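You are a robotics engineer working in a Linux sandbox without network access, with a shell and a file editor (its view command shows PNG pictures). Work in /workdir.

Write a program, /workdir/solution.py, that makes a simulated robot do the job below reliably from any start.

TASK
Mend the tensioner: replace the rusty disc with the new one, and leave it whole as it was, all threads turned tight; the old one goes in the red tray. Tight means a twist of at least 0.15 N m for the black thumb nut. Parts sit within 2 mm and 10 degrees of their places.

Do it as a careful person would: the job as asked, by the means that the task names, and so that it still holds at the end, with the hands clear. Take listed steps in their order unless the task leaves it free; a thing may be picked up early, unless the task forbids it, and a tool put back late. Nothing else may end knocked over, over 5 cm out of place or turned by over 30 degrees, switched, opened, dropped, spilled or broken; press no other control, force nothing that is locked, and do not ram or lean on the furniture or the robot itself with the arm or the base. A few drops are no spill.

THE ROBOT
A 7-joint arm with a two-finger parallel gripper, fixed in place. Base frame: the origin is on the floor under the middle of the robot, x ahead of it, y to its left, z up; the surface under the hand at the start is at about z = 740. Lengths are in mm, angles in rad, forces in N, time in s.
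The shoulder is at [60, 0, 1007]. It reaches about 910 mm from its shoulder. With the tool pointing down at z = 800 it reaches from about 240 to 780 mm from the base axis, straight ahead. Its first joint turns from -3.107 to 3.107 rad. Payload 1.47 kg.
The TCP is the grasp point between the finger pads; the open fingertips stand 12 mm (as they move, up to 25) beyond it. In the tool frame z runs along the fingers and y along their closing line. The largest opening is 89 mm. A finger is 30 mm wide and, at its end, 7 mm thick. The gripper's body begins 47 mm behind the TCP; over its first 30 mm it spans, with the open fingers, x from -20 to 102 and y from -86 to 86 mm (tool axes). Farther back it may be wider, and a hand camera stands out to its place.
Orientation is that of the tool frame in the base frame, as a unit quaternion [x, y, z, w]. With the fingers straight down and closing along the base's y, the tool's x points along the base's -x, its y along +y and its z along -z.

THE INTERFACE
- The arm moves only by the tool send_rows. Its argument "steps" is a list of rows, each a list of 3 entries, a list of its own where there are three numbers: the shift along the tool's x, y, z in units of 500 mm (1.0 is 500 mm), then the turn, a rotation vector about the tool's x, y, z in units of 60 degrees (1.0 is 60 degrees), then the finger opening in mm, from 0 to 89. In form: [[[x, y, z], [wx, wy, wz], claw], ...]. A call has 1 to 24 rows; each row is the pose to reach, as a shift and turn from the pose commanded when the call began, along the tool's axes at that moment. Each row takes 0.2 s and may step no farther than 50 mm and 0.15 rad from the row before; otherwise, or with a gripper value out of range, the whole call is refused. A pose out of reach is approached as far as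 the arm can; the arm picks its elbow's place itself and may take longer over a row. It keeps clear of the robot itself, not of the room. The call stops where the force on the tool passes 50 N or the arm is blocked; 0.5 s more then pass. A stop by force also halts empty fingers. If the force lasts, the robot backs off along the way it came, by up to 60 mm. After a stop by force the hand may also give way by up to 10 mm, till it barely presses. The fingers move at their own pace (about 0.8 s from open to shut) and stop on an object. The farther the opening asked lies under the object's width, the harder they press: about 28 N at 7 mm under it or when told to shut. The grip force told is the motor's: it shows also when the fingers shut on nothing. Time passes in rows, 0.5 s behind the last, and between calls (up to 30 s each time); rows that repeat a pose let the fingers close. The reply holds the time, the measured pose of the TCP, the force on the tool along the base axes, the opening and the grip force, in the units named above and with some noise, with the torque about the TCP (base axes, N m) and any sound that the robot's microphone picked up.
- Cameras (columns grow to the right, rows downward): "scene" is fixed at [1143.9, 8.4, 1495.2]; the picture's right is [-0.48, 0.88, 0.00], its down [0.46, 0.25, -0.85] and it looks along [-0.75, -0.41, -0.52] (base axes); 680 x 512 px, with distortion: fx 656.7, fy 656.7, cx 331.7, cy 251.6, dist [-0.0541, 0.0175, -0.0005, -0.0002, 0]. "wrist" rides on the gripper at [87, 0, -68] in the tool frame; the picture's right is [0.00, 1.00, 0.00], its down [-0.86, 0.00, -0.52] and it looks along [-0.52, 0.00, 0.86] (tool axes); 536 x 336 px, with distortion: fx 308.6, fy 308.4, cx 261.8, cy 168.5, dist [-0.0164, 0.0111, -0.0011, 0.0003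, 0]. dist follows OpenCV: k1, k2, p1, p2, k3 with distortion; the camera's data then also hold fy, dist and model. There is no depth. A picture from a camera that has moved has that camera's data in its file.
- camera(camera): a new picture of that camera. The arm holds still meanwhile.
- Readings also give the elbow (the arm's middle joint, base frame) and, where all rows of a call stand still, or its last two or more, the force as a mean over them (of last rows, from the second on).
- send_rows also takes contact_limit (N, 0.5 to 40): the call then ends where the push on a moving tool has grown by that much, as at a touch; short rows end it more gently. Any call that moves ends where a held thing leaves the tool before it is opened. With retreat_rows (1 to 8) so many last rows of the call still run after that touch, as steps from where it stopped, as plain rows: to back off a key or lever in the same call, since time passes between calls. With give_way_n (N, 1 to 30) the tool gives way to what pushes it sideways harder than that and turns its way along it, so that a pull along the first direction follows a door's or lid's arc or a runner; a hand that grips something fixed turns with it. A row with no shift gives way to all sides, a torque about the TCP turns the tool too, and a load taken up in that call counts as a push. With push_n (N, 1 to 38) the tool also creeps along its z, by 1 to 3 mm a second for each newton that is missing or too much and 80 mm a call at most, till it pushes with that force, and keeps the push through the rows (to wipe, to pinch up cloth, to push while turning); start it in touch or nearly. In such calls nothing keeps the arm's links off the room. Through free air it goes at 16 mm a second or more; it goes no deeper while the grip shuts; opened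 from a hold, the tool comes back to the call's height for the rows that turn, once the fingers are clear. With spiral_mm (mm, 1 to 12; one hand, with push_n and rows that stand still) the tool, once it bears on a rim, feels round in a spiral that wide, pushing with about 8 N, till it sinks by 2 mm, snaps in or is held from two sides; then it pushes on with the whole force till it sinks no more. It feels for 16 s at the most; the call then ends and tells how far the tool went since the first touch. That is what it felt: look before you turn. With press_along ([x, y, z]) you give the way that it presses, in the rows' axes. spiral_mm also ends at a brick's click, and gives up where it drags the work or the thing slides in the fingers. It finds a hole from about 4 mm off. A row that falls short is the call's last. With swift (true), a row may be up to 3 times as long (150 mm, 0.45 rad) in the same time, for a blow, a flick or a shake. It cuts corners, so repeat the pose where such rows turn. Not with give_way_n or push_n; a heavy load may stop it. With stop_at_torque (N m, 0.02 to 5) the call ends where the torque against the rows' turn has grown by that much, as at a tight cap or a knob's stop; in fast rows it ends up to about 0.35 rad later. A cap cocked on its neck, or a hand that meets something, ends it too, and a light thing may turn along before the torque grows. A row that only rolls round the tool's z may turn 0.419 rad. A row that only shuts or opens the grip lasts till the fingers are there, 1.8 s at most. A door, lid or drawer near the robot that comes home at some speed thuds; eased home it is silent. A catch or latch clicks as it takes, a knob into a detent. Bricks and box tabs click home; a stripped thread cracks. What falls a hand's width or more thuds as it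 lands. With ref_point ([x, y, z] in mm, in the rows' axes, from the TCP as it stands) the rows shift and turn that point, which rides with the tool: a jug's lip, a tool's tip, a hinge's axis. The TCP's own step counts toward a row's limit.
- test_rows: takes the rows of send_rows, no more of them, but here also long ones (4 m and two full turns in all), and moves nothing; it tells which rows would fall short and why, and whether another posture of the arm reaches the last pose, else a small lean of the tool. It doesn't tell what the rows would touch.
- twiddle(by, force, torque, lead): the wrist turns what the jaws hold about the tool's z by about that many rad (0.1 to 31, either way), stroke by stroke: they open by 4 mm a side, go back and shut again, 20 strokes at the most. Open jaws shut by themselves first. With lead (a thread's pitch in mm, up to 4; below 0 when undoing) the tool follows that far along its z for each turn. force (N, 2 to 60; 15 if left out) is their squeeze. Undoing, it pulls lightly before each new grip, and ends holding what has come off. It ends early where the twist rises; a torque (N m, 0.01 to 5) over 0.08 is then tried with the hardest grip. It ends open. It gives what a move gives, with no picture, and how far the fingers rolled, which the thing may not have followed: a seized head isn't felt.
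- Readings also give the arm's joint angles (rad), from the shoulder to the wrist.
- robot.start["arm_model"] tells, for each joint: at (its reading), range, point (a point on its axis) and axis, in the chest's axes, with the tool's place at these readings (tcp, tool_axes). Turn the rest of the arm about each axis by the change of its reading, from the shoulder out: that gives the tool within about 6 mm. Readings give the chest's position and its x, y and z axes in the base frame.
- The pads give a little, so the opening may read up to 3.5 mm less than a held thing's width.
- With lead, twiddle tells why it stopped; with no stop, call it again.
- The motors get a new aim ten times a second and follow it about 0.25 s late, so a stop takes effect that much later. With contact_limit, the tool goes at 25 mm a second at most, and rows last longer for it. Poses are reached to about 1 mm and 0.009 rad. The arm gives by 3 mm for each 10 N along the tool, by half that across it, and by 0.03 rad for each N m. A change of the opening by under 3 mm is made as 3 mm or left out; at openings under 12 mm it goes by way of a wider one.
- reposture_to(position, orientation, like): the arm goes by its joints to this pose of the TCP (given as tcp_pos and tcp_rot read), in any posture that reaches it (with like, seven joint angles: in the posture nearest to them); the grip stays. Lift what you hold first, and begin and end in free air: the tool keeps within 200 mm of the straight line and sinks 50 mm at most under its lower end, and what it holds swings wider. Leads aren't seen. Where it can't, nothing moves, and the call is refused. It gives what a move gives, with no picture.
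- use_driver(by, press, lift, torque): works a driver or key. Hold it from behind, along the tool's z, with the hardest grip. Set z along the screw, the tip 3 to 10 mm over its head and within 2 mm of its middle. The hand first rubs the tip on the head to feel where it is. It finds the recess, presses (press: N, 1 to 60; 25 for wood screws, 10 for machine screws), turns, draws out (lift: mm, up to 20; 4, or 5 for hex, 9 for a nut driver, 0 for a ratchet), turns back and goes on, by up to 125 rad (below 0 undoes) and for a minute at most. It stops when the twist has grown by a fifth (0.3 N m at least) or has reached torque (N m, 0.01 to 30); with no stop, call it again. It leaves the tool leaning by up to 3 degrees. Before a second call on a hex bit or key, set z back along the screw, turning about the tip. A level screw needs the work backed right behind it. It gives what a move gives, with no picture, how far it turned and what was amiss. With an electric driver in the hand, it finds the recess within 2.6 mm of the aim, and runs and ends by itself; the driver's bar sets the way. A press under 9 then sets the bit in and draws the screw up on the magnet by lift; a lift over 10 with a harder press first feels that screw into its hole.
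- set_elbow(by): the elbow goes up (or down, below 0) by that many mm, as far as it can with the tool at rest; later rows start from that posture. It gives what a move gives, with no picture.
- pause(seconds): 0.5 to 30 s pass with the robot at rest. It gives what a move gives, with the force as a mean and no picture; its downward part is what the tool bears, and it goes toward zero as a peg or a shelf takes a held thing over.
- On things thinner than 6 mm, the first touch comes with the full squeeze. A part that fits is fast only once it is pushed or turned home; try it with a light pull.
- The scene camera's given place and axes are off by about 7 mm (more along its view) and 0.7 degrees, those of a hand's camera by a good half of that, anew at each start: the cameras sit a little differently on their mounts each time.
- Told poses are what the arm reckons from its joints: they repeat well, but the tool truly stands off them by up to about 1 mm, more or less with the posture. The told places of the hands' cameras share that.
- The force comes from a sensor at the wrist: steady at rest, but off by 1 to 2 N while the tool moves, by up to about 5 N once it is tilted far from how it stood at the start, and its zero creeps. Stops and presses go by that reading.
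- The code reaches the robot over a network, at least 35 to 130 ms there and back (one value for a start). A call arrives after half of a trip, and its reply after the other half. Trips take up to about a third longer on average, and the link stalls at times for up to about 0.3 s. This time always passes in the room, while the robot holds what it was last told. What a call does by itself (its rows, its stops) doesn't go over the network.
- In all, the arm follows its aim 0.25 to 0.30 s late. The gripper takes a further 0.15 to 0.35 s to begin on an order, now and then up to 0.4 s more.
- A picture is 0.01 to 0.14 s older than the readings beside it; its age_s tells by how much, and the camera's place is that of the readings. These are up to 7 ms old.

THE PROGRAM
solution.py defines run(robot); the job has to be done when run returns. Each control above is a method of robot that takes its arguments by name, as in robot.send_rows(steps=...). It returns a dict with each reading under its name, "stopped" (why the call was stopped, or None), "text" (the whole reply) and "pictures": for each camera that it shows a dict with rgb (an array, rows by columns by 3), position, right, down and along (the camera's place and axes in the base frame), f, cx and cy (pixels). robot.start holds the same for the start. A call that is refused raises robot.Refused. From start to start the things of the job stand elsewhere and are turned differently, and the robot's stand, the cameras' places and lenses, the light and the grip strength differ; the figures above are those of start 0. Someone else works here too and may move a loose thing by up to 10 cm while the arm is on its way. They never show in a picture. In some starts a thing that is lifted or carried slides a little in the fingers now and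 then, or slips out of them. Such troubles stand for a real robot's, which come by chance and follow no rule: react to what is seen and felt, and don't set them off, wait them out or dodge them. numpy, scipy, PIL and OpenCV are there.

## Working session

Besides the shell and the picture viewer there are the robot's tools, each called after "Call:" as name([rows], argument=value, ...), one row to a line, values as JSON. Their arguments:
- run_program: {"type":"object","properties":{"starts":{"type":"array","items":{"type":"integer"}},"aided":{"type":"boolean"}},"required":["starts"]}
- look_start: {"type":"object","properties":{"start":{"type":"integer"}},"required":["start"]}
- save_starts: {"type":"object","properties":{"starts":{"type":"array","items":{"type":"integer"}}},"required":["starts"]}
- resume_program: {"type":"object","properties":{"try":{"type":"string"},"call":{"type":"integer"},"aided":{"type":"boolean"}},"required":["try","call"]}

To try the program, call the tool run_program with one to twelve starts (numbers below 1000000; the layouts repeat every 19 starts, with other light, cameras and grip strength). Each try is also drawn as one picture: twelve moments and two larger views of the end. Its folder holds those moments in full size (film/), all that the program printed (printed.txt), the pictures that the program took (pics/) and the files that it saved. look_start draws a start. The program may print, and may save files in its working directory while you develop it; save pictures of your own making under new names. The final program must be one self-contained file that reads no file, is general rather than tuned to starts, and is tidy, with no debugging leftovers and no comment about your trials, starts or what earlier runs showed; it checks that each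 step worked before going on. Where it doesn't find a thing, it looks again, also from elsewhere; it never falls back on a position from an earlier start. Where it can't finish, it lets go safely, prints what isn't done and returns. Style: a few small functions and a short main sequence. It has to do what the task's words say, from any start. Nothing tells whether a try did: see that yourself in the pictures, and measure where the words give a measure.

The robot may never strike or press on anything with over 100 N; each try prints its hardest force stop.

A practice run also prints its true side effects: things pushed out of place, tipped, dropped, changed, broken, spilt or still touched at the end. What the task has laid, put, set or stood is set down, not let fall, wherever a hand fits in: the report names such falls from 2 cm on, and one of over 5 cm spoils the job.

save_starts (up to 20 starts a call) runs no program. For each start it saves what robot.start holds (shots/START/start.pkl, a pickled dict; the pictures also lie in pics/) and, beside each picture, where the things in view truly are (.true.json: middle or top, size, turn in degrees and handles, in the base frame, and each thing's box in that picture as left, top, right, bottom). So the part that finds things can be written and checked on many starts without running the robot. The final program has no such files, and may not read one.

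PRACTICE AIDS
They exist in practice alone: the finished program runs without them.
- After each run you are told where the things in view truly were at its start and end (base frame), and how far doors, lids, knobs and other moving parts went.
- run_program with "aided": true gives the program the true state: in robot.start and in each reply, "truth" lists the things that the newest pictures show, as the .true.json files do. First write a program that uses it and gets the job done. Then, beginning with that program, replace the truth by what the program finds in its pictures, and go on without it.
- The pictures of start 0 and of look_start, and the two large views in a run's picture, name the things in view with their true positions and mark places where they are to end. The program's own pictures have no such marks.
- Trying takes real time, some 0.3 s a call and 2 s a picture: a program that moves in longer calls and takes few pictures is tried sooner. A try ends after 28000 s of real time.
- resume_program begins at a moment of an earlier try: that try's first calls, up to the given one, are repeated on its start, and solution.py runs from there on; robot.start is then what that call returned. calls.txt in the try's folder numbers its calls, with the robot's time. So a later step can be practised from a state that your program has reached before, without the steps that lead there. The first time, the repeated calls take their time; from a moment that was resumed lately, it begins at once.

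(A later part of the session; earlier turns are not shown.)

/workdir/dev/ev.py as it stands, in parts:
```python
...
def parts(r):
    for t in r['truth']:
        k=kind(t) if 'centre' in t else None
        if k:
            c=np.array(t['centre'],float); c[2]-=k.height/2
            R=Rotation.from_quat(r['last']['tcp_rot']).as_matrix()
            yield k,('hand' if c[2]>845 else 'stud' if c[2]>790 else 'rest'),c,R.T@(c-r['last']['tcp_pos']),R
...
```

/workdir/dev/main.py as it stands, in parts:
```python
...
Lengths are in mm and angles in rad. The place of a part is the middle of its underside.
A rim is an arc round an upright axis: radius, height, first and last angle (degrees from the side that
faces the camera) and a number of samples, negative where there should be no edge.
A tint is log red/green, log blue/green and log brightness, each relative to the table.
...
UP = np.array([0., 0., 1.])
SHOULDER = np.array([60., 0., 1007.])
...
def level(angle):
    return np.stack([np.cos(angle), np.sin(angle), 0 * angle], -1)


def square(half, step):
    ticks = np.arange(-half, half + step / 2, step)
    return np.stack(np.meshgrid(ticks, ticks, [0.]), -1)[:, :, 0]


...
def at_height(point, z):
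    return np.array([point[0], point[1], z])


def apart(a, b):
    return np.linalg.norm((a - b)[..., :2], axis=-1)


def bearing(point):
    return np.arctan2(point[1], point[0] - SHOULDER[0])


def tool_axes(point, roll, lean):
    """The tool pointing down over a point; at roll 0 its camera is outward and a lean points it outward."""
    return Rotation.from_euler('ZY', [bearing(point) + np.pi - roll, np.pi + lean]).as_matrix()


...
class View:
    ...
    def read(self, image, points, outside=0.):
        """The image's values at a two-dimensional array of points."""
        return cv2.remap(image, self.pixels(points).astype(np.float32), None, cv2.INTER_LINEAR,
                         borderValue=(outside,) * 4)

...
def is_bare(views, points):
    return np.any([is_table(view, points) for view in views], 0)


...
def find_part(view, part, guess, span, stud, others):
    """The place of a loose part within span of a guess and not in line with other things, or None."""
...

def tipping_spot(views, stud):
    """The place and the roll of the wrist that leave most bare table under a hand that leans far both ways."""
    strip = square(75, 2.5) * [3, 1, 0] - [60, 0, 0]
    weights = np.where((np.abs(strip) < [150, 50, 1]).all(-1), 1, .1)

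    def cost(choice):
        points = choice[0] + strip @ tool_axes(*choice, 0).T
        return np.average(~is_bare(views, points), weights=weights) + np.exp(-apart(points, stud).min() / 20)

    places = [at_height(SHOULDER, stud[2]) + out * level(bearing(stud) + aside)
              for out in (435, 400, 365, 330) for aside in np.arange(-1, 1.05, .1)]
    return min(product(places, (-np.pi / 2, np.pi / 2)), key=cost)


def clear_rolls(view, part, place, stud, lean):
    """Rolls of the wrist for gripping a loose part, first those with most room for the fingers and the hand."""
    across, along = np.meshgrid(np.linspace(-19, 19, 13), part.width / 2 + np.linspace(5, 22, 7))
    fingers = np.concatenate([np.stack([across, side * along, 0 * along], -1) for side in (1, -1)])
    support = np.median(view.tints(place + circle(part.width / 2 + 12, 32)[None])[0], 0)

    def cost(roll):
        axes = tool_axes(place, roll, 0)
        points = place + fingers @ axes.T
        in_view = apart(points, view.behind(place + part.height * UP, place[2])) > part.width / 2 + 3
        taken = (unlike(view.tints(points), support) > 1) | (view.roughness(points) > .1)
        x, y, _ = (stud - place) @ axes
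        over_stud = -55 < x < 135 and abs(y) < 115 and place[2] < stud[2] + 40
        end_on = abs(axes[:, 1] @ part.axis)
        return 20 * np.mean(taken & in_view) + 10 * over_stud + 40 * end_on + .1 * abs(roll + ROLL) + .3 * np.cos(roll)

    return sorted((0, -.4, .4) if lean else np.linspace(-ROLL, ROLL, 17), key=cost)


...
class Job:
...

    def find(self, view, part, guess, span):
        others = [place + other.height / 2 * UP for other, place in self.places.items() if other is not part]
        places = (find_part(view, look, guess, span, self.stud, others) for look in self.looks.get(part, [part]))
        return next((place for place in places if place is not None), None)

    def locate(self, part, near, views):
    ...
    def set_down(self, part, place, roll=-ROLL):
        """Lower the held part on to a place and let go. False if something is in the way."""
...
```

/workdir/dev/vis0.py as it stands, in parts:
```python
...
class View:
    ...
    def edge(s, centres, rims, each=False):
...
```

```bash
cd /workdir; sed -n 620,869p dev/main.py
```

```text
        arm, height = self.arm, NUT_TOP - NUT.height
        self.go_over_stud(ROLL, opening=NUT.width + 11)
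        for _ in range(16):
            self.regrip_nut(height, ROLL)
            arm.move(arm.point + LEAD * UP, -ROLL)
            height = min(height + LEAD, NUT.seat + 1)
            if height > NUT.seat - 1 and self.pull_nut(height):
                return
        raise Unfinished('the thumb nut does not come off')

    def take_off(self, part):
        """Grip the top part of the stack and draw it off the stud."""
        arm = self.arm
        self.go_over_stud(opening=part.width + 11)
        place = self.stud + part.seat * UP
        arm.move(place + 20 * UP, step=15)
        arm.feel(place[2] + part.grip, 3)
        self.fitted.discard(part)
        self.grip(part, place)

    def fetch(self, part, attempt):
        """Find a loose part and pick it up; one that has fallen the wrong way up is turned over first."""
        view, look = self.locate(part, self.places[part], []), part
        if part in self.looks:
            views = list(self.look_from(self.places[part], CLEAR, (ROLL, 0, -ROLL)))
            look = best_look(views, FALLEN[part], self.places[part])
            self.looks[part] = [look]
        self.pick_up(part, look, view, attempt)
        if look.tips:
            self.turn_over(part, look.tips)
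            raise Missed

    def pick_up(self, part, look, view, attempt):
        """Grip a loose part after a close look at it; later attempts come from other sides."""
        arm, place = self.arm, self.places[part]
        lean = next((lean for lean in np.arange(0, MOST_LEAN, .02)
                     if apart(place, SHOULDER) < reach(self.table_z + CLEAR, lean)), MOST_LEAN)
        rolls = clear_rolls(view, look, place, self.stud, lean)
        self.travel(place, CLEAR, rolls[attempt // 2 % len(rolls)], lean, part.width + 11)
        arm.move(place + 45 * UP, step=25)
        place = self.find(self.look(), part, place, 25)
        if place is None:
            raise Missed
        self.places[part] = place
        arm.move(place + 40 * UP)
        if arm.feel(place[2] + 6, 3, step=4):
            arm.feel(place[2] - 3, 3, step=1.5)
        if arm.point[2] > place[2] + 2.5 + 15 * lean:
            raise Missed
        self.grip(part, place)

    def grip(self, part, place):
        if not self.arm.shut(part):
            raise Missed
        self.arm.hold(part, place)
        if not self.arm.feel(max(place[2] + 12, min(self.table_z + STUD_TOP + 4, place[2] + 50)), 12, step=4):
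            raise Missed

    def see_load(self, view):
        """Measure how the held part sits between the fingers; it may have slid along the pads."""
        arm, part = self.arm, self.arm.load
        tcp, axes = arm.measured()
        expected = tcp + axes @ arm.offset
        row = expected + np.arange(-10, 10, .3)[:, None] * np.cross(axes[:, 1], UP)
        rows = [row + height * UP for height in range(-6, 7)]
        fits = [view.fit(places[view.match(places, part.rims).argmax()], part.rims, 1.2) for places in rows]
        place, score = max(fits, key=lambda fit: fit[1] - .06 * np.linalg.norm(fit[0] - expected))
        if score > .8:
            arm.hold(part, place)

    def bring(self, part, put):
        """Fetch a part from wherever it is and put it; start over when it gets away."""
        for attempt in range(12):
            try:
                if part in self.fitted:
                    self.take_off(part)
                elif not self.arm.load:
                    self.fetch(part, attempt)
                return put(part)
            except Missed:
                self.recover(part)
        raise Unfinished(f'the {part.name} keeps getting away')

    def recover(self, part):
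        """Open the hand and note where to look for the part; one that slips over the stud may be on it."""
        last = at_height(self.arm.point, self.table_z)
        if self.arm.load or part not in self.places:
            self.places[part] = last
        if self.arm.load or part in self.looks:
            self.looks[part] = FALLEN[part]
        self.fitted.discard(part)
        if self.arm.load and apart(last, self.stud) < 8:
            self.fitted.add(part)
        self.arm.release(part)
        self.rise()

    def set_down(self, part, place, roll=-ROLL):
        """Lower the held part on to a place and let go. False if something is in the way."""
        arm = self.arm
        self.travel(place, roll=roll)
        arm.move(place + 24 * UP, step=25)
        if arm.feel(place[2] + 8, 3, step=4):
            arm.feel(place[2] - 8, 3)
        if arm.point[2] > place[2] + max(0, -part.grip) + 5:
            return False
        self.places[part] = at_height(arm.point, place[2])
        arm.release(part)
        self.rise()
        return True

    def tip(self, part, place, turn):
        """Grip a part with the hand nearly flat, swing the hand up and over and let go. Gives its new place."""
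        arm, ahead = self.arm, level(bearing(place) - self.arm.roll)
        arm.offset = FINGERTIPS - [15, 0, 0]
        corner = place + (part.width / 2 - 11) * ahead
        arm.move(corner + 50 * UP, opening=part.width + 30, step=25)
        for lean, opening in ((FLAT, part.width - 11), (FLAT - turn, part.width + 30)):
            arm.move(lean=lean)
            arm.feel(place[2] + 24, 3, step=4)
            arm.feel(place[2] - 4, 3, step=1.5)
            arm.move(opening=opening)
            arm.move(corner + 50 * UP, step=15)
        arm.move(lean=0.)
        arm.offset = FINGERTIPS
        return corner + part.height / 2 * ahead

    def turn_over(self, part, tips):
        """Put the held part down where the hand has room and tip it over there."""
        views = list(self.look_from(self.stud, HIGH, (-ROLL, -1, 1, ROLL)))
        if self.set_down(part, *tipping_spot(views, self.stud)):
            for turn in tips:
                self.places[part] = self.tip(part, self.places[part], turn)

    def park(self, part):
        for spot in self.spots:
            free = all(apart(spot, place) > 50 for other, place in self.places.items() if other is not part)
            if free and self.set_down(part, spot):
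                return
        raise Unfinished(f'there is no room to put the {part.name} down')

    def discard(self, part):
        """Lay the part in the tray and see that it lies there."""
        for _ in range(3):
            near = at_height(self.tray, self.table_z)
            self.tray, _ = search('red tray', lambda view: find_tray(view, near, 200), self.look_round(near))
            if self.set_down(part, self.tray):
                break
        else:
            raise Unfinished('the red tray is not free')
        place = self.find(self.look(), part, self.places[part], 25)
        if place is None or abs(place[2] - self.tray[2]) > 1:
            raise Missed

    def slide_on(self, part, shift):
        """Lower the held part over the stud, with a twist where it catches. True once it is down."""
        arm, seat = self.arm, self.table_z + part.seat
        arm.move(self.stud + shift + (STUD_TOP + 3) * UP, step=15)
        for twist in (.8, -.8, 0):
            arm.feel(seat - 4, 5)
            if arm.point[2] < seat + (STUD_TOP - part.seat) / 4:
                return True
            arm.move(arm.point - 1.5 * UP, arm.roll + twist)
        return False

    def put_on(self, part):
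        """Put the held part in its place on the stud, or else put it down to be gripped anew."""
        arm = self.arm
        roll = -.4 if arm.lean else -ROLL
        for shift in [np.zeros(3), *circle(1.5, 3)]:
            self.see_load(self.go_over_stud(roll, arm.lean))
            if self.slide_on(part, shift):
                arm.release(part)
                self.fitted.add(part)
                self.places.pop(part, None)
                return
        self.park(part)
        raise Missed(f'the {part.name} does not go on the stud')

    def start_thread(self, nut):
        """Put the held nut on and turn it under a light push until it withstands a light pull."""
        for _ in range(4):
            self.put_on(nut)
            self.go_over_stud(opening=nut.width + 11)
            self.regrip_nut(nut.seat, -ROLL)
            self.arm.move(self.arm.point - 2 * UP)
            self.arm.move(roll=ROLL)
            self.regrip_nut(nut.seat - LEAD, ROLL)
            if not self.pull_nut(nut.seat - LEAD):
                return
        raise Unfinished('the thumb nut does not take on its thread')

    def run_nut_down(self):
        """Turn the nut stroke by stroke until it bears."""
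        height = NUT.seat - LEAD
        for _ in range(16):
            self.regrip_nut(height, -ROLL)
            height = max(height - LEAD, NUT_TOP - NUT.height)
            if not self.arm.move(self.stud + (height + NUT.grip) * UP, ROLL, stop_at_torque=.1):
                return self.arm.release(NUT)
        raise Unfinished('the thumb nut does not come to bear')

    def tighten_nut(self):
        """Turn the nut on in small steps, pressing the block to the table, until the twist stays high enough."""
        arm = self.arm
        for _ in range(8):
            self.go_over_stud(opening=NUT.width + 11)
            self.regrip_nut(NUT_TOP - NUT.height + 1, -ROLL)
            arm.move(arm.point - 2.5 * UP)
            twists = []
            while len(twists) < 25:
                arm.move(roll=arm.roll + .1)
                twists.append(arm.reading['ft_torque'][2])
                if np.sum(np.array(twists[-8:]) > TIGHT) >= 5:
                    return arm.release(NUT)
            arm.release(NUT)
        raise Unfinished('the thumb nut does not get tight')

    def check_height(self):
        if abs(self.touch_nut() - self.table_z - NUT_TOP) > 1.7:
            raise Unfinished('the tensioner does not stand as high as it did')

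    def withdraw(self):
        """Put down what is still held and take the hand clear."""
        if part := self.arm.load:
            try:
                self.park(part)
            except Unfinished:
                self.arm.release(part)
        self.arm.move(opening=max(self.arm.opening, 40))
        if self.spots:
            self.travel(self.spots[0], HIGH)


def run(robot):
    job = Job(robot)
    steps = [('survey the table', job.survey), ('unscrew the thumb nut', job.unscrew_nut)]
    steps += [(f'take off the {part.name}', partial(job.bring, part, job.park)) for part in STACK]
    steps += [('lay the rusty disc in the tray', partial(job.bring, RUSTY, job.discard))]
    steps += [(f'put on the {part.name}', partial(job.bring, part, job.put_on)) for part in (NEW, UPPER, WASHER, SPRING)]
    steps += [('start the nut on its thread', partial(job.bring, NUT, job.start_thread)),
              ('run it down', job.run_nut_down), ('tighten it', job.tighten_nut),
              ('check the height of the stack', job.check_height)]
    try:
        while steps:
            steps[0][1]()
            steps.pop(0)
    except (Unfinished, robot.Refused) as reason:
        print(f'Stopped: {reason}. Not done: {", ".join(name for name, _ in steps)}.')
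    with suppress(Unfinished, robot.Refused):
        job.withdraw()
```

```bash
cd /workdir; cat dev/debug.py; cat dev/x_drop.py; cat dev/mk.sh dev/v.sh dev/sum.sh; cat dev/show.py
```

```text
# ---- development tracing ----
import pickle as _pk, time as _time, traceback as _tb
np.set_printoptions(precision=1, suppress=True, linewidth=200)
_LOG = open('log.txt', 'w'); _S = dict(depth=0, n=0, last=None, truth={}, job=None, t=0)
def _log(*a): print('%6.1f' % _S['t'], '  ' * _S['depth'], *a, file=_LOG, flush=True)
def _f(x):
    if isinstance(x, Part): return x.name + (' tips %d axis %.1f %.1f' % (len(x.tips), *x.axis[:2]) if x.tips else '')
    if isinstance(x, (View, Job, Arm)) or callable(x): return '.'
    if isinstance(x, (tuple, list)): return '(' + ','.join(_f(y) for y in x[:8]) + ')'
    if isinstance(x, (float, np.floating)): return '%.2f' % x
    if isinstance(x, np.ndarray): return str(x) if x.size < 9 else 'arr'
    return str(x)[:40]
def _trace(fn, name):
    def w(*a, **k):
        _log('>', name, ' '.join(_f(x) for x in a if _f(x) != '.'), *[f'{q}={_f(v)}' for q, v in k.items()]); _S['depth'] += 1; t = _time.process_time()
        try: r = fn(*a, **k)
        except Exception as e:
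            _S['depth'] -= 1; _log('!', name, type(e).__name__, e); raise
        _S['depth'] -= 1
        if r is not None or name.startswith('find'): _log('<', name, _f(r), 'cpu %.1f' % (_time.process_time() - t))
        return r
    return w
for _n in list(vars(Job)):
    if callable(getattr(Job, _n)) and _n[0] != '_' and _n not in ('look', 'rise', 'find', 'travel', 'look_round', 'look_from'): setattr(Job, _n, _trace(getattr(Job, _n), _n))
for _n in ('find_block', 'find_tray', 'find_stud', 'find_part', 'parking_spots', 'clear_rolls', 'best_look', 'tipping_spot'): globals()[_n] = _trace(globals()[_n], _n)
_cal = calibrate
def calibrate(*a):
    m, s = _cal(*a); _log('calibrate', m[:3], np.round(m[3:] * 1000), s); return m, s
_hold = Arm.hold
def _h(self, part, place): _hold(self, part, place); _log('hold', part.name, place, 'offset', self.offset)
Arm.hold = _h
_ji = Job.__init__
def _j(self, robot): _ji(self, robot); _S['job'] = self
Job.__init__ = _j
class _Proxy:
    def __init__(s, r): s._r = r; s.start = r.start; s.Refused = r.Refused
    def __getattr__(s, name):
        def call(**k):
            _S['n'] += 1
            r = getattr(s._r, name)(**k)
            if name == 'camera':
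                j = _S['job']; r2 = dict(r, last=_S['last'], mount=j.mount, stud=j.stud)
                _pk.dump(r2, open('v%03d.pkl' % _S['n'], 'wb'))
                tr = [(t['name'][:5], np.round(t['centre'], 1).tolist(), round(t['tilt']), *([round(t['yaw'])] if t['name'][:4] in ('blac', 'gree') else [])) for t in r.get('truth', []) if 'centre' in t and t['name'][:4] in ('disc', 'rust', 'cone', 'bras', 'blac', 'gree')]
                ch = [t for t in tr if t[1:] not in _S['truth'].get(t[0], [])]
                for t in tr: _S['truth'].setdefault(t[0], []).append(t[1:])
                _log('#%d' % _S['n'], 'camera', *ch)
                if j.arm.load and 'truth' in r:
                    tcp, ax = j.arm.measured()
                    for t in r['truth']:
                        if 'centre' in t and np.linalg.norm(t['centre'] - tcp) < 45 and t['size'][0] < 40:
                            _log('inhand', t['name'][:5], (t['centre'] - t['size'][2] / 2 * UP - tcp) @ ax - j.arm.offset, 'tilt', t['tilt'])
                return r
            _S['last'] = {q: v for q, v in r.items() if q != 'pictures'}; _S['t'] = r['time_s']
            extra = [l[:160] for l in r['text'].split('\n') if any(q in l for q in ('sound', 'heard', 'out of reach', 'left', 'spiral', 'went'))]
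            _log('#%d' % _S['n'], name[:5], len(k.get('steps', [])), *[f'{q[:7]}={v}' for q, v in k.items() if q not in ('steps', 'position', 'orientation', 'like', 'seconds')],
                 'p', np.array(r['tcp_pos']), 'F', np.array(r.get('mean force', r['ft_force'])), 'T', r['ft_torque'], 'w', r['gripper_width'], 'j', np.array(r['joint angles'])[[2, 6]], (r['stopped'] or '')[:60], *extra)
            return r
        return call
_run = run
def run(robot):
    try: _run(_Proxy(robot))
    except Exception:
        _log(_tb.format_exc()); raise

# ---- practice harness: let go of parts with a tilted hand, to exercise the recovery ----
_rng = np.random.default_rng(int(np.sum(np.abs(np.float64([1, 2, 3])))))
_todo = {}
def _drop(job, part):
    arm = job.arm
    spot = job.spots[4] if len(job.spots) > 4 else job.spots[-1]
    spot = min(job.spots, key=lambda s: -min([apart(s, p) for q, p in job.places.items() if q is not part] + [apart(s, job.stud) - 60]))
    job.travel(spot, CLEAR, -np.pi / 2)
    arm.move(lean=_rng.uniform(.95, 1.19))
    arm.move(spot + _rng.uniform(55, 75) * UP)
    _log('DROP', part.name)
    load, arm.load = arm.load, None
    arm.move(opening=50); arm.move(spot + CLEAR * UP); arm.move(lean=0.)
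    arm.load = load
    raise Missed('dropped')
def _wrap(name):
    fn = getattr(Job, name)
    def w(self, part, *a):
        if _todo.pop((name, part.name), None): _drop(self, part)
        return fn(self, part, *a)
    setattr(Job, name, w)
for _n in ('park', 'put_on', 'discard'): _wrap(_n)
_run0 = _run
def _run(robot):
    global _rng
    _rng = np.random.default_rng(int(robot.start['pictures']['scene']['rgb'].sum()) % 100000)
    opts = [('park', p.name) for p in STACK] + [('put_on', p.name) for p in (*STACK, NEW, NEW, SPRING)] + [('discard', RUSTY.name)]
    for i in _rng.permutation(len(opts))[:4]: _todo[opts[i]] = True
    _log('PLAN', list(_todo)); _run0(robot)
#!/bin/bash
cd /workdir
if [ "$1" = final ]; then cp dev/main.py solution.py; else cat dev/main.py dev/debug.py > solution.py; fi
python -c "import ast;ast.parse(open('solution.py').read())"
#!/bin/bash
# compact view of a log: v.sh run from to
sed -n "${2:-1},${3:-\$}p" /workdir/runs/$1/log.txt | grep -v "pause 0\|> find_stud\|< go_over\|> go_over\|> find_part\|> clear\|< search\|> find_tray\|> see_load\|> find_block" | sed -E 's/T \[[^,]*,[^,]*, ([^]]*)\] /T\1 /; s/ j \[[^]]*\]//; s/stopped in row ([0-9]+): the force.*/STOP\1/; s/ +/ /g; s/cpu 0.[0-9]//; s/send_ //; s/contact=/c/' | cut -c1-${W:-140}
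#!/bin/bash
for f in "$@"; do echo "== $f $(cat $f/printed.txt | head -3)"; grep -E "DROP|held thing|> turn_over|> tip |! (bring|fetch|put_on|start|discard|tip|turn)|< best_look|> (run_nut|withdraw)|camera \(.*\], ([1-9][0-9]*)[,)]" $f/log.txt | sed -E 's/ +/ /g; s/p \[.*stopped.*/slip/; s/cpu.*//' | awk '!/camera/{print; p=/DROP|slip|> tip/} /camera/&&p{print; p=0}' | cut -c1-${W:-130}; done
from ev import *
# show.py run:call[:x,y,z] ...
ims=[]
for a in sys.argv[1:]:
    f=a.split(':'); r=L(glob.glob(f'/workdir/runs/{f[0]}*/v{int(f[1]):03d}.pkl')[0] if '_' not in f[0] else f'/workdir/runs/{f[0]}/v{int(f[1]):03d}.pkl')
    v=View(r['pictures']['wrist'],r['mount']); im=r['pictures']['wrist']['rgb'].copy()
    for p in f[2:]:
        u=v.pixels(np.array(eval(p),float)).astype(int); cv2.circle(im,(int(u[0]),int(u[1])),22,(255,0,255),1)
    ims.append(lab(im,a[:22]))
mont(ims,min(3,len(ims)),'/tmp/m.png')
```

```bash
cd /workdir; n=$(grep -n "did not get" runs/025_start1/log.txt | head -1 | cut -d: -f1); W=200 dev/v.sh 025_start1 $((n-45)) $((n+12))
```

```text
 420.4 < find_part None 
 420.4 ! pick_up Missed 
 420.4 ! fetch Missed 
 420.4 > recover upper disc
 421.3 #290 1 p [372.9 270.2 809.4] F [ 0.1 -0.4 0.8] T0.01 w 38.5 
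 423.1 #291 6 p [373.4 269.6 890.4] F [-0.2 -0.5 0.5] T0.0 w 38.7 
 423.1 > fetch upper disc 1
 423.1 > locate upper disc [372.9 270.4 740.1] ()
 424.6 #292 1 p [373.4 270.1 914.4] F [ 0.2 -0.5 0.7] T0.0 w 88.9 
 425.6 #294 camera
 425.6 < find_part None 
 425.6 < find_part [389. 338.2 740.1] 
 425.6 < find_part [389. 338.2 740.1] 
 428.3 #295 6 p [373. 269.9 964.6] F [ 0.1 -0.4 0.4] T0.0 w 88.9 
 429.4 #297 camera
 429.4 < find_part None 
 429.4 < find_part [388.9 338.2 740.1] 
 429.4 < locate . 
 429.4 > pick_up upper disc upper disc 1
 429.4 < clear_rolls (-2.01,-2.30,-1.72,-1.44,1.15,0.86,1.44,-1.15) 
 431.5 #298 4 p [389.6 337.7 889.6] F [ 0.2 -0.5 0.6] T0.0 w 38.7 
 432.9 #299 4 p [388.9 337.7 809.2] F [ 0. -0.4 0.7] T0.0 w 38.7 
 434.0 #301 camera
 434.0 < find_part [389.2 337.5 740.1] 
 434.9 #302 1 p [388.8 336.7 804.1] F [ 0.1 -0.4 0.5] T0.0 w 38.7 
 437.4 #303 9 c3 p [389.5 336.9 770.5] F [ 0. -0.6 0.5] T0.0 w 38.7 
 439.3 #304 6 c3 p [389.5 337.3 764.6] F [-0.2 -0.5 1.1] T0.0 w 38.7 STOP6
 439.3 > grip upper disc [389.2 337.5 740.1]
 440.5 #305 1 p [389.7 337.7 765.2] F [-0.2 -0.4 2. ] T0.0 w 27.6 
 440.5 hold upper disc [389.2 337.5 740.1] offset [ 0.3 -0.4 25.1]
 443.7 #306 13 c12 p [390. 337.1 814.7] F [ 0. -0.4 0.5] T-0.01 w 27.6 
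 445.4 #307 5 p [388.8 337.2 889.5] F [ 0.1 -0.6 0.2] T-0.01 w 27.6 
 447.1 #308 5 p [405.9 434.3 889.9] F [ 0. -0.3 0.5] T0.0 w 27.6 
 449.8 #309 9 p [423.7 420.3 874.7] F [ 0. -0.4 0.2] T-0.01 w 27.6 
 451.2 #310 2 p [423.4 424.6 812.6] F [1.2 2.1 1.3] T0.21 w 27.6 STOP2
 451.2 ! bring Unfinished the arm did not get where it was sent
 451.2 > withdraw 
 451.2 > park upper disc
 451.2 > set_down upper disc [371.8 269.6 740.1]
 452.8 #311 5 p [423.4 423.5 876.3] F [ 0. -0.4 0.4] T0.0 w 27.6 
 456.8 #312 16 p [372.8 269.2 890.8] F [-0.2 -0.4 0.3] T-0.01 w 27.6 
 458.4 #313 5 p [371.1 269.7 789.8] F [ 0. -0.5 0.2] T0.01 w 27.6 
 459.8 #314 4 c3 p [372.2 269.3 774.1] F [-0.2 -0.3 0.2] T-0.01 w 27.6 
 461.7 #315 8 c3 p [372.2 269.7 765.2] F [ 0. -0.4 0.8] T0.0 w 27.6 STOP7
 462.9 #316 1 p [372.2 269.7 765.2] F [-0. -0.4 0.5] T-0.01 w 38.7 
 465.3 #317 9 p [372.5 269.2 889.6] F [ 0. -0.3 0. ] T-0.01 w 38.7 
 465.3 < set_down True 
 466.1 #318 1 p [372.5 269.2 889.4] F [-0.1 -0.3 0.4] T-0.01 w 38.7 
```

```bash
cd /workdir; grep -n "camera (" runs/025_start1/log.txt | cut -c1-170 | tail -22; dev/sum.sh runs/025_start5
```

```text
8:   2.5      #3 camera ('green', [473.0, 326.0, 791.0], 0, -64) ('disc', [599.0, 466.0, 760.0], 0) ('disc', [473.0, 326.0, 804.0], 180) ('brass', [473.0, 326.0, 810.0], 
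155: 144.5        #98 camera ('black', [397.0, 109.0, 747.0], 0, 84)
259: 190.8        #132 camera ('black', [405.0, 216.0, 747.0], 0, 98)
283: 215.9        #147 camera ('cone ', [428.0, -3.0, 748.0], 0)
387: 261.2        #181 camera ('cone ', [402.0, 152.0, 748.0], 0)
412: 283.2        #195 camera ('brass', [465.0, 197.0, 744.0], 0)
437: 305.6        #209 camera ('disc', [373.0, 269.0, 742.0], 180)
451: 318.8      #217 camera ('rusty', [569.0, 167.0, 892.0], 1)
464: 329.1      #225 camera ('rusty', [575.0, 165.0, 746.0], 0)
508: 366.9        #250 camera ('disc', [377.0, 458.0, 742.0], 0)
562: 403.5        #278 camera ('disc', [474.0, 327.0, 867.0], 0)
580: 416.2        #285 camera ('disc', [473.0, 325.0, 800.0], 0)
590: 420.4        #289 camera ('disc', [389.0, 337.0, 742.0], 180)
== runs/025_start5 
 147.2 DROP thumb nut
 173.1 < best_look thumb nut 
 260.6 DROP upper disc
 269.4 #181 camera ('disc', [377.0, 1.0, 742.0], 180)
 285.4 < best_look upper disc 
 398.7 < best_look upper disc 
 481.5 DROP cone spring
 507.3 < best_look cone spring 
 514.6 ! fetch Missed 
 532.7 < best_look cone spring 
 540.1 ! fetch Missed 
 557.8 < best_look cone spring 
 565.2 ! fetch Missed 
 583.0 < best_look cone spring 
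 625.2 < best_look thumb nut 
 646.4 DROP thumb nut
 651.0 ! start_thread Missed dropped
 671.8 < best_look thumb nut tips 2 axis 0.0 0.0 
 686.7 > turn_over thumb nut (1.57,1.57)
 716.5 > tip thumb nut [366.6 122. 739.7] 1.57
 741.5 > tip thumb nut [369.9 113.7 739.7] 1.57
 766.0 ! fetch Missed 
 791.1 < best_look thumb nut 
 831.4 > run_nut_down 
 933.3 > withdraw 
```

```bash
cd /workdir; n=$(grep -n "DROP cone" runs/025_start5/log.txt | head -1 | cut -d: -f1); W=150 dev/v.sh 025_start5 $((n)) $((n+150)) | grep -v "^ [0-9.]* #[0-9]* [0-9]* p" | head -90
```

```text
 481.5 DROP cone spring
 486.4 > recover cone spring
 487.6 > fetch cone spring 1
 487.6 > locate cone spring [330.3 308. 739.7] ()
 490.5 #331 camera ('cone ', [442.0, 217.0, 748.0], 0)
 490.5 < find_part None 
 490.5 < find_part None 
 490.5 < find_part None 
 490.5 < find_part None 
 490.5 < find_part None 
 490.5 < find_part None 
 490.5 < find_part None 
 490.5 < find_part None 
 490.5 < find_part None 
 490.5 < find_part None 
 490.5 < find_part None 
 490.5 < find_part None 
 490.5 < find_part [440.7 218.6 739.7] 
 490.5 < find_part [440.7 218.6 739.7] 
 494.1 #334 camera
 494.1 < find_part None 
 494.1 < find_part None 
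 494.1 < find_part None 
 494.1 < find_part None 
 494.1 < find_part None 
 494.1 < find_part None 
 494.1 < find_part None 
 494.1 < find_part None 
 494.1 < find_part None 
 494.1 < find_part None 
 494.1 < find_part None 
 494.1 < find_part None 
 494.1 < find_part [440.8 218.7 739.7] 
 494.1 < locate . 
 499.5 #338 camera
 503.3 #342 camera
 507.3 #346 camera
 507.3 > best_look (.,.,.) (cone spring,cone spring tips 2 axis 0.0 0.0,cone spring tips 1 axis 1.0 0.0,cone spring tips 1 axis 1.0 0.3,cone spring ti
 507.3 < best_look cone spring 
 507.3 > pick_up cone spring cone spring 1
 507.3 < clear_rolls (-2.30,-2.01,-1.72,-1.44,1.15,0.86,0.58,1.44) 
 512.0 #350 camera
 512.0 < find_part [442.6 217.8 739.7] 
 514.6 #352 9 c3 p [443.2 218.4 792.4] F [0.3 0.3 0.7] T0.01 w 29.4 STOP5
 514.6 ! pick_up Missed 
 514.6 ! fetch Missed 
 514.6 > recover cone spring
 517.4 > fetch cone spring 2
 517.4 > locate cone spring [442.6 217.8 739.7] ()
 519.9 #357 camera
 519.9 < find_part [441.2 218.4 739.7] 
 519.9 < locate . 
 525.0 #361 camera
 528.8 #365 camera
 532.7 #369 camera
 532.7 > best_look (.,.,.) (cone spring,cone spring tips 2 axis 0.0 0.0,cone spring tips 1 axis 1.0 0.0,cone spring tips 1 axis 1.0 0.3,cone spring ti
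 532.7 < best_look cone spring 
 532.7 > pick_up cone spring cone spring 2
 532.7 < clear_rolls (-2.01,-2.30,-1.72,-1.44,1.15,0.86,1.44,0.58) 
 537.6 #373 camera
 537.6 < find_part [442.4 218.3 739.7] 
 540.1 #375 9 c3 p [442.9 218.9 792.6] F [0.2 0.1 0.8] T0.0 w 30.1 STOP5
 540.1 ! pick_up Missed 
 540.1 ! fetch Missed 
 540.1 > recover cone spring
 543.0 > fetch cone spring 3
 543.0 > locate cone spring [442.4 218.3 739.7] ()
 545.4 #380 camera
 545.4 < find_part [441. 218.4 739.7] 
 545.4 < locate . 
 550.3 #384 camera
```

```bash
cd /workdir/dev; python show.py 025_start5:346 025_start5:350 025_start5:373; grep -n "calibrate" ../runs/025_start5/log.txt | tail -1; n=$(grep -n "fetch cone spring 4" ../runs/025_start5/log.txt | head -1 | cut -d: -f1); W=150 ./v.sh 025_start5 $n $((n+40)) | tail -22
```

```text
49:  32.0    calibrate [ 0.  -0.5 -2.4] [-2. -5. -3.] [501.3 176.  739.7]
 578.1 #409 1 p [442. 218.5 888.6] F [ 0.4 -0.2 0.1] T0.0 w 89.0 
 579.2 #411 camera
 581.1 #412 6 p [441.5 218.4 888.6] F [ 0.4 -0.5 -0.1] T0.0 w 89.0 
 581.9 #413 1 p [441.6 218.5 888.7] F [ 0.4 -0.5 -0.1] T0.0 w 89.0 
 583.0 #415 camera
 583.0 > best_look (.,.,.) (cone spring,cone spring tips 2 axis 0.0 0.0,cone spring tips 1 axis 1.0 0.0,cone spring tips 1 axis 1.0 0.3,cone spring ti
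 583.0 < best_look cone spring 
 583.0 > pick_up cone spring cone spring 4
 583.0 < clear_rolls (-2.01,-2.30,-1.72,-1.44,1.15,0.86,1.44,0.58) 
 585.2 #416 2 p [441.9 218.2 888.6] F [ 0.3 -0.3 0.4] T0.0 w 30.4 
 586.6 #417 4 p [441.9 218.1 808.4] F [ 0.1 -0.5 0.3] T0.0 w 30.4 
 587.6 #419 camera
 587.6 < find_part [441.7 218.4 739.7] 
 588.6 #420 1 p [441.9 218.7 803.4] F [ 0.3 -0.3 0. ] T0.01 w 30.4 
 591.0 #421 9 c3 p [441.5 219.1 769.4] F [0.4 0. 0.1] T-0.01 w 30.4 
 592.7 #422 6 c3 p [441.5 218.8 764.9] F [ 0.2 -0.2 0.6] T-0.01 w 30.4 STOP6
 592.7 > grip cone spring [441.7 218.4 739.7]
 594.1 #423 1 p [441.5 218.8 765.2] F [ 0.2 -0.3 0.9] T0.0 w 19.2 
 594.1 hold cone spring [441.7 218.4 739.7] offset [-0.4 -0.1 25.5]
 597.3 #424 13 c12 p [441.5 219.2 815.3] F [ 0.5 -0.3 -0.2] T0.01 w 19.2 
 597.3 > put_on cone spring
 598.9 #425 5 p [441.8 219.2 890.1] F [ 0.6 -0.4 -0.2] T0.0 w 19.2 
```

View /tmp/m.png

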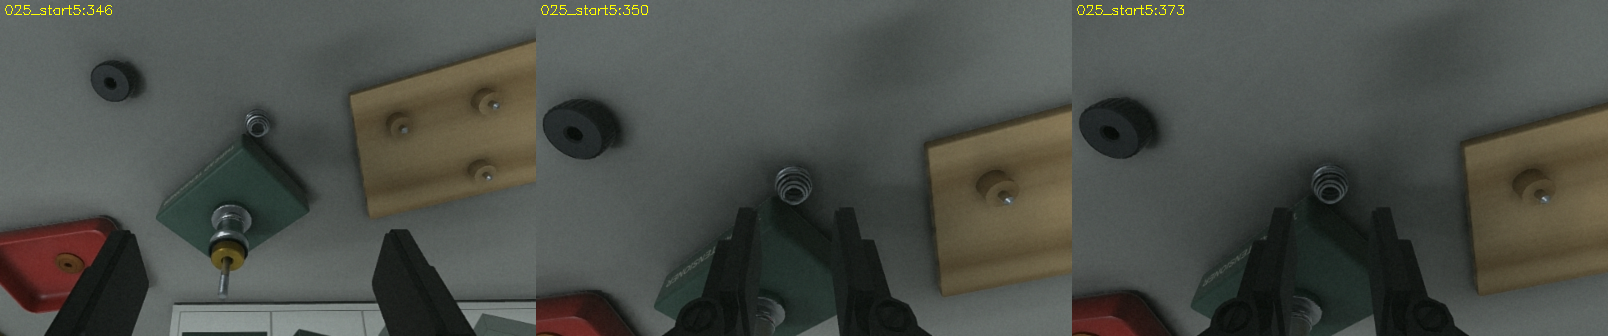

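```bash
cd /workdir; ls runs/025_start17 | grep -v "^v[0-9]"; dev/sum.sh runs/025_start17; cat dev/slips.sh; ls runs | wc -l
```

```text
calls.txt
film
film.png
log.txt
pics
printed.txt
solution.py
== runs/025_start17 Stopped: the new disc was not found. Not done: put on the new disc, put on the upper disc, put on the brass washer, put on the cone spring, start the nut on its thread, run it down, tighten it, check the height of the stack.
 147.4 DROP thumb nut
 156.2 #104 camera ('black', [389.0, 133.0, 747.0], 180, 94)
 173.4 < best_look thumb nut tips 2 axis 0.0 0.0 
 187.8 > turn_over thumb nut (1.57,1.57)
 218.4 > tip thumb nut [341.5 232.3 739.8] 1.57
 243.7 > tip thumb nut [347.2 225.4 739.8] 1.57
 268.0 ! fetch Missed 
 292.5 < best_look thumb nut 
 401.4 DROP rusty disc
 427.5 < best_look rusty disc 
 492.8 DROP new disc
 519.1 < best_look new disc 
 535.8 ! fetch Missed the new disc has slipped
 561.9 < best_look upper disc tips 1 axis 0.0 0.0 
 569.0 ! fetch Missed 
 595.1 < best_look upper disc tips 1 axis 0.0 0.0 
 612.1 > turn_over new disc (1.83)
 649.3 > tip new disc [314.6 210. 739.8] 1.83
 674.0 ! fetch Missed 
 795.0 ! fetch Unfinished the new disc was not found
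 795.0 ! bring Unfinished the new disc was not found
 795.0 > withdraw 
#!/bin/bash
for f in "$@"; do
grep -n "held thing left\|heard: thud" $f/log.txt | cut -d: -f1 | while read n; do
echo "== $f  stud $(grep 'calibrate' $f/log.txt | tail -1 | grep -o '\[[^]]*\]$')"; awk -v n=$n 'NR<n && /hold /{h=$0} NR==n-1{p=$0} NR==n{print h; print p; print} NR>n && /camera \(/{print; exit}' $f/log.txt | sed -E 's/ F \[.*\] w/ w/; s/ j \[[^]]*\]//; s/ +/ /g; s/: the held.*//' | cut -c1-150
done; done
104
```

```bash
cd /workdir; for s in 2 10 17; do echo == $s; n=$(grep -n "new disc has slipped" runs/025_start$s/log.txt | head -1 | cut -d: -f1); W=150 dev/v.sh 025_start$s $((n-32)) $((n)) | grep -v "find_part\|camera$" | tail -17; done; cat dev/x_grip.py
```

```text
== 2
 406.4 #258 1 p [343.2 164.2 889.3] F [-0.3 0.1 0.2] T0.02 w 88.7 
 409.6 #261 6 p [343.2 163.8 889.2] F [-0.4 0.1 0.6] T0.0 w 88.7 
 410.5 #262 1 p [343.2 163.8 889.2] F [-0.4 0.2 0.2] T0.02 w 88.7 
 411.7 > best_look (.,.,.) (new disc,upper disc tips 1 axis 0.0 0.0) [343.9 164.1 740.2]
 411.7 < best_look new disc 
 411.7 > pick_up new disc new disc 1
 411.7 < clear_rolls (-2.30,-2.01,-1.72,-1.44,-1.15,2.30,2.01,-0.86) 
 413.7 #265 1 p [343.2 163.8 889.3] F [-0.4 0.2 0.2] T0.02 w 38.9 
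 415.1 #266 4 p [343.9 164.1 808.6] F [-0.2 0.3 0.5] T0.02 w 38.9 
 417.4 #269 1 p [344.8 163.1 804.3] F [-0.4 0.2 0.5] T0.02 w 38.9 
 419.9 #270 9 c3 p [344.7 163.2 770.1] F [-0.4 0. 0.1] T0.02 w 38.9 
 421.6 #271 6 c3 p [344.9 163.1 764.4] F [-0.6 0. 0.6] T0.02 w 38.9 STOP6
 421.6 > grip new disc [345.2 163.3 740.2]
 422.9 #272 1 p [344.9 162.9 765.3] F [-0.6 -0.5 2.2] T0.02 w 28.1 
 422.9 hold new disc [345.2 163.3 740.2] offset [-0.1 0.4 25.1]
 424.0 #273 13 c12 p [344.8 163.3 775.4] F [-0.3 0.2 -0.1] T0.02 w 16.8 stopped in row 3: the held thing left the tool; the commande stopped in row 3:
 424.0 ! grip Missed the new disc has slipped
== 10
 375.3 #236 9 c3 p [443.4 378.5 770.6] F [ 0.2 0. -0.3] T0.0 w 38.8 
 377.3 #237 6 c3 p [443.7 378.2 764.1] F [ 0.3 -0.6 0.1] T-0.01 w 38.8 STOP6
 377.3 > grip new disc [443.2 378. 739.7]
 378.6 #238 1 p [443.8 378.2 765. ] F [ 0.2 -0.9 1.3] T0.0 w 27.9 
 378.6 hold new disc [443.2 378. 739.7] offset [ 0.5 -0.3 25.3]
 382.7 #239 13 c12 p [443.6 378.1 814.8] F [ 0.3 0.1 -0.8] T0.0 w 27.9 
 382.7 > put_on new disc
 384.4 #240 5 p [442.9 377.7 888.8] F [ 0.2 -0.3 -0.7] T-0.01 w 27.9 
 386.9 #241 9 p [638.6 300.5 889.5] F [ 0.2 -0.2 -0.5] T0.0 w 27.9 
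 388.0 #243 camera ('disc', [639.0, 301.0, 866.0], 0)
 388.0 inhand disc [-0.9 0.9 -0.2] tilt 0
 388.0 < find_stud [638.3 300.4 739.7] 
 388.0 hold new disc [638.8 300.3 863.8] offset [-0.5 -0.2 25.3]
 388.0 > slide_on new disc [0. 0. 0.]
 389.4 #244 2 p [637.4 301. 869.4] F [ 0.4 -0.2 0. ] T0.0 w 27.9 
 392.6 #245 22 c5 p [637.6 301.1 836.6] F [ 0.4 -0.1 -0.4] T0.0 w 16.7 stopped in row 15: the held thing left the tool; the command stopped in row 15:
 392.6 ! slide_on Missed the new disc has slipped
== 17
 517.3 #345 6 p [480. 289.5 888.9] F [-0.2 -0.3 -0.1] T0.01 w 88.8 
 518.1 #346 1 p [480.2 289.6 889.5] F [-0.1 -0.4 0.2] T0.01 w 88.8 
 519.1 > best_look (.,.,.) (new disc,upper disc tips 1 axis 0.0 0.0) [480.4 289.7 739.8]
 519.1 < best_look new disc 
 519.1 > pick_up new disc new disc 1
 519.1 < clear_rolls (1.72,1.44,1.15,0.86,2.01,0.58,2.30,-2.30) 
 522.1 #349 11 p [480.5 289.2 889.2] F [ 0.2 -0.2 0.2] T0.0 w 88.8 
 523.5 #350 1 p [480.2 289.7 889.1] F [-0. -0.2 0.2] T0.0 w 38.8 
 524.9 #351 4 p [481. 289.8 809.7] F [-0.1 -0.1 0.2] T0.0 w 38.8 
 527.0 #354 1 p [481.3 288.8 803.8] F [0. 0. 0.2] T0.01 w 38.8 
 529.4 #355 9 c3 p [481.3 288.9 770.3] F [ 0. -0.2 0.1] T0.0 w 38.8 
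 531.2 #356 6 c3 p [481.4 288.8 764.2] F [ 0.1 -0.1 0.5] T0.0 w 38.8 STOP6
 531.2 > grip new disc [480.9 289.1 739.8]
 532.6 #357 1 p [481.9 289. 765. ] F [-0.3 -0.3 1.6] T0.01 w 28.0 
 532.6 hold new disc [480.9 289.1 739.8] offset [-0.4 0.9 25.2]
 535.8 #358 13 c12 p [481.1 288.9 815.3] F [-0.3 0.1 0.1] T-0.01 w 18.5 
 535.8 ! grip Missed the new disc has slipped

def _run(robot):
    job = Job(robot); _state(job); arm = job.arm
    place = np.array([478.4, 276.6, job.table_z]); job.looks[NEW] = FALLEN[NEW][:1]
    arm.opening = 39
    for k, dz in enumerate([0, -1, .7, 0, -1, 0, -1, 0, -1, .7, 0, -1, 0, -1]):
        arm.move(place + 45 * UP, step=25); arm.move(roll=[1.6, 1.2, 1.6, .6, -.5, -1.5, -2.3][k % 7])
        p = job.find(job.look(), NEW, place, 25)
        place = place if p is None else p
        arm.move(place + 40 * UP)
        if arm.feel(place[2] + 6, 3, step=4): arm.feel(place[2] - 3, 3, step=1.5)
        if dz: arm.move(arm.point + dz * UP)
        try:
            ok = arm.shut(NEW); r = dict(arm.reading)
            arm.feel(place[2] + 20, 12, step=4)
            _log('RESULT', dz, ok, r['tcp_pos'], r['ft_force'], r['gripper_width'], 'lifted', arm.reading['gripper_width'])
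            arm.feel(place[2] - 3, 3)
        except Unfinished: _log('RESULT', dz, 'stop')
        arm.release(NEW)
```

```bash
cd /workdir; cp dev/main.py dev/main_v25.py; python - <<'E'
s=open('dev/main.py').read()
old=s[s.index("def tipping_spot"):s.index("def clear_rolls")]
new='''def tipping_spot(views, stud, others):
    """The place and the roll of the wrist that leave most bare table under a hand that leans far both ways."""
    strip = square(75, 2.5) * [3, 1, 0] - [60, 0, 0]
    lowest = (np.abs(strip) < [150, 50, 1]).all(-1)

    def cost(choice):
        points = choice[0] + strip @ tool_axes(*choice, 0).T
        crowding = sum(.3 * np.exp(-apart(points[lowest], other).min() / 20) for other in others)
        crowding += np.exp(-apart(points, stud).min() / 20)
        return crowding + np.average(~is_bare(views, points), weights=np.where(lowest, 1, .1))

    places = [at_height(SHOULDER, stud[2]) + out * level(bearing(stud) + aside)
              for out in (435, 400, 365, 330) for aside in np.arange(-1, 1.05, .1)]
    return min(product(places, (-np.pi / 2, np.pi / 2)), key=cost)


'''
s=s.replace(old,new)
s=s.replace('''    def find(self, view, part, guess, span):
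        others = [place + other.height / 2 * UP for other, place in self.places.items() if other is not part]
        places = (find_part(view, look, guess, span, self.stud, others) for look in self.looks.get(part, [part]))
        return next((place for place in places if place is not None), None)
''','''    def others(self, part):
        """The middles of the other loose parts."""
        return [place + other.height / 2 * UP for other, place in self.places.items() if other is not part]

    def find(self, view, part, guess, span):
        places = (find_part(view, look, guess, span, self.stud, self.others(part))
                  for look in self.looks.get(part, [part]))
        return next((place for place in places if place is not None), None)
''')
s=s.replace("*tipping_spot(views, self.stud))","*tipping_spot(views, self.stud, self.others(part)))")
s=s.replace('''            free = all(apart(spot, place) > 50 for other, place in self.places.items() if other is not part)
            if free and self.set_down(part, spot):''','''            if all(apart(spot, other) > 50 for other in self.others(part)) and self.set_down(part, spot):''')
s=s.replace('''A rim is an arc round an upright axis: radius, height, first and last angle (degrees from the side that
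faces the camera) and a number of samples, negative where there should be no edge.''','''A rim is an arc round a part's axis: radius, height along the axis, first and last angle (degrees from the
side that faces the camera) and a number of samples, negative where there should be no edge.''')
open('dev/main.py','w').write(s)
E
sed -i "s/'look', 'rise', 'find', 'travel'/'look', 'rise', 'find', 'others', 'travel'/" dev/debug.py
awk 'length>120{print FILENAME": "FNR": "length}' dev/main.py; python -m pyflakes dev/main.py 2>&1 | head; dev/mk.sh
```

```text
dev/main.py: 863: 121
python3.13: No module named pyflakes
```

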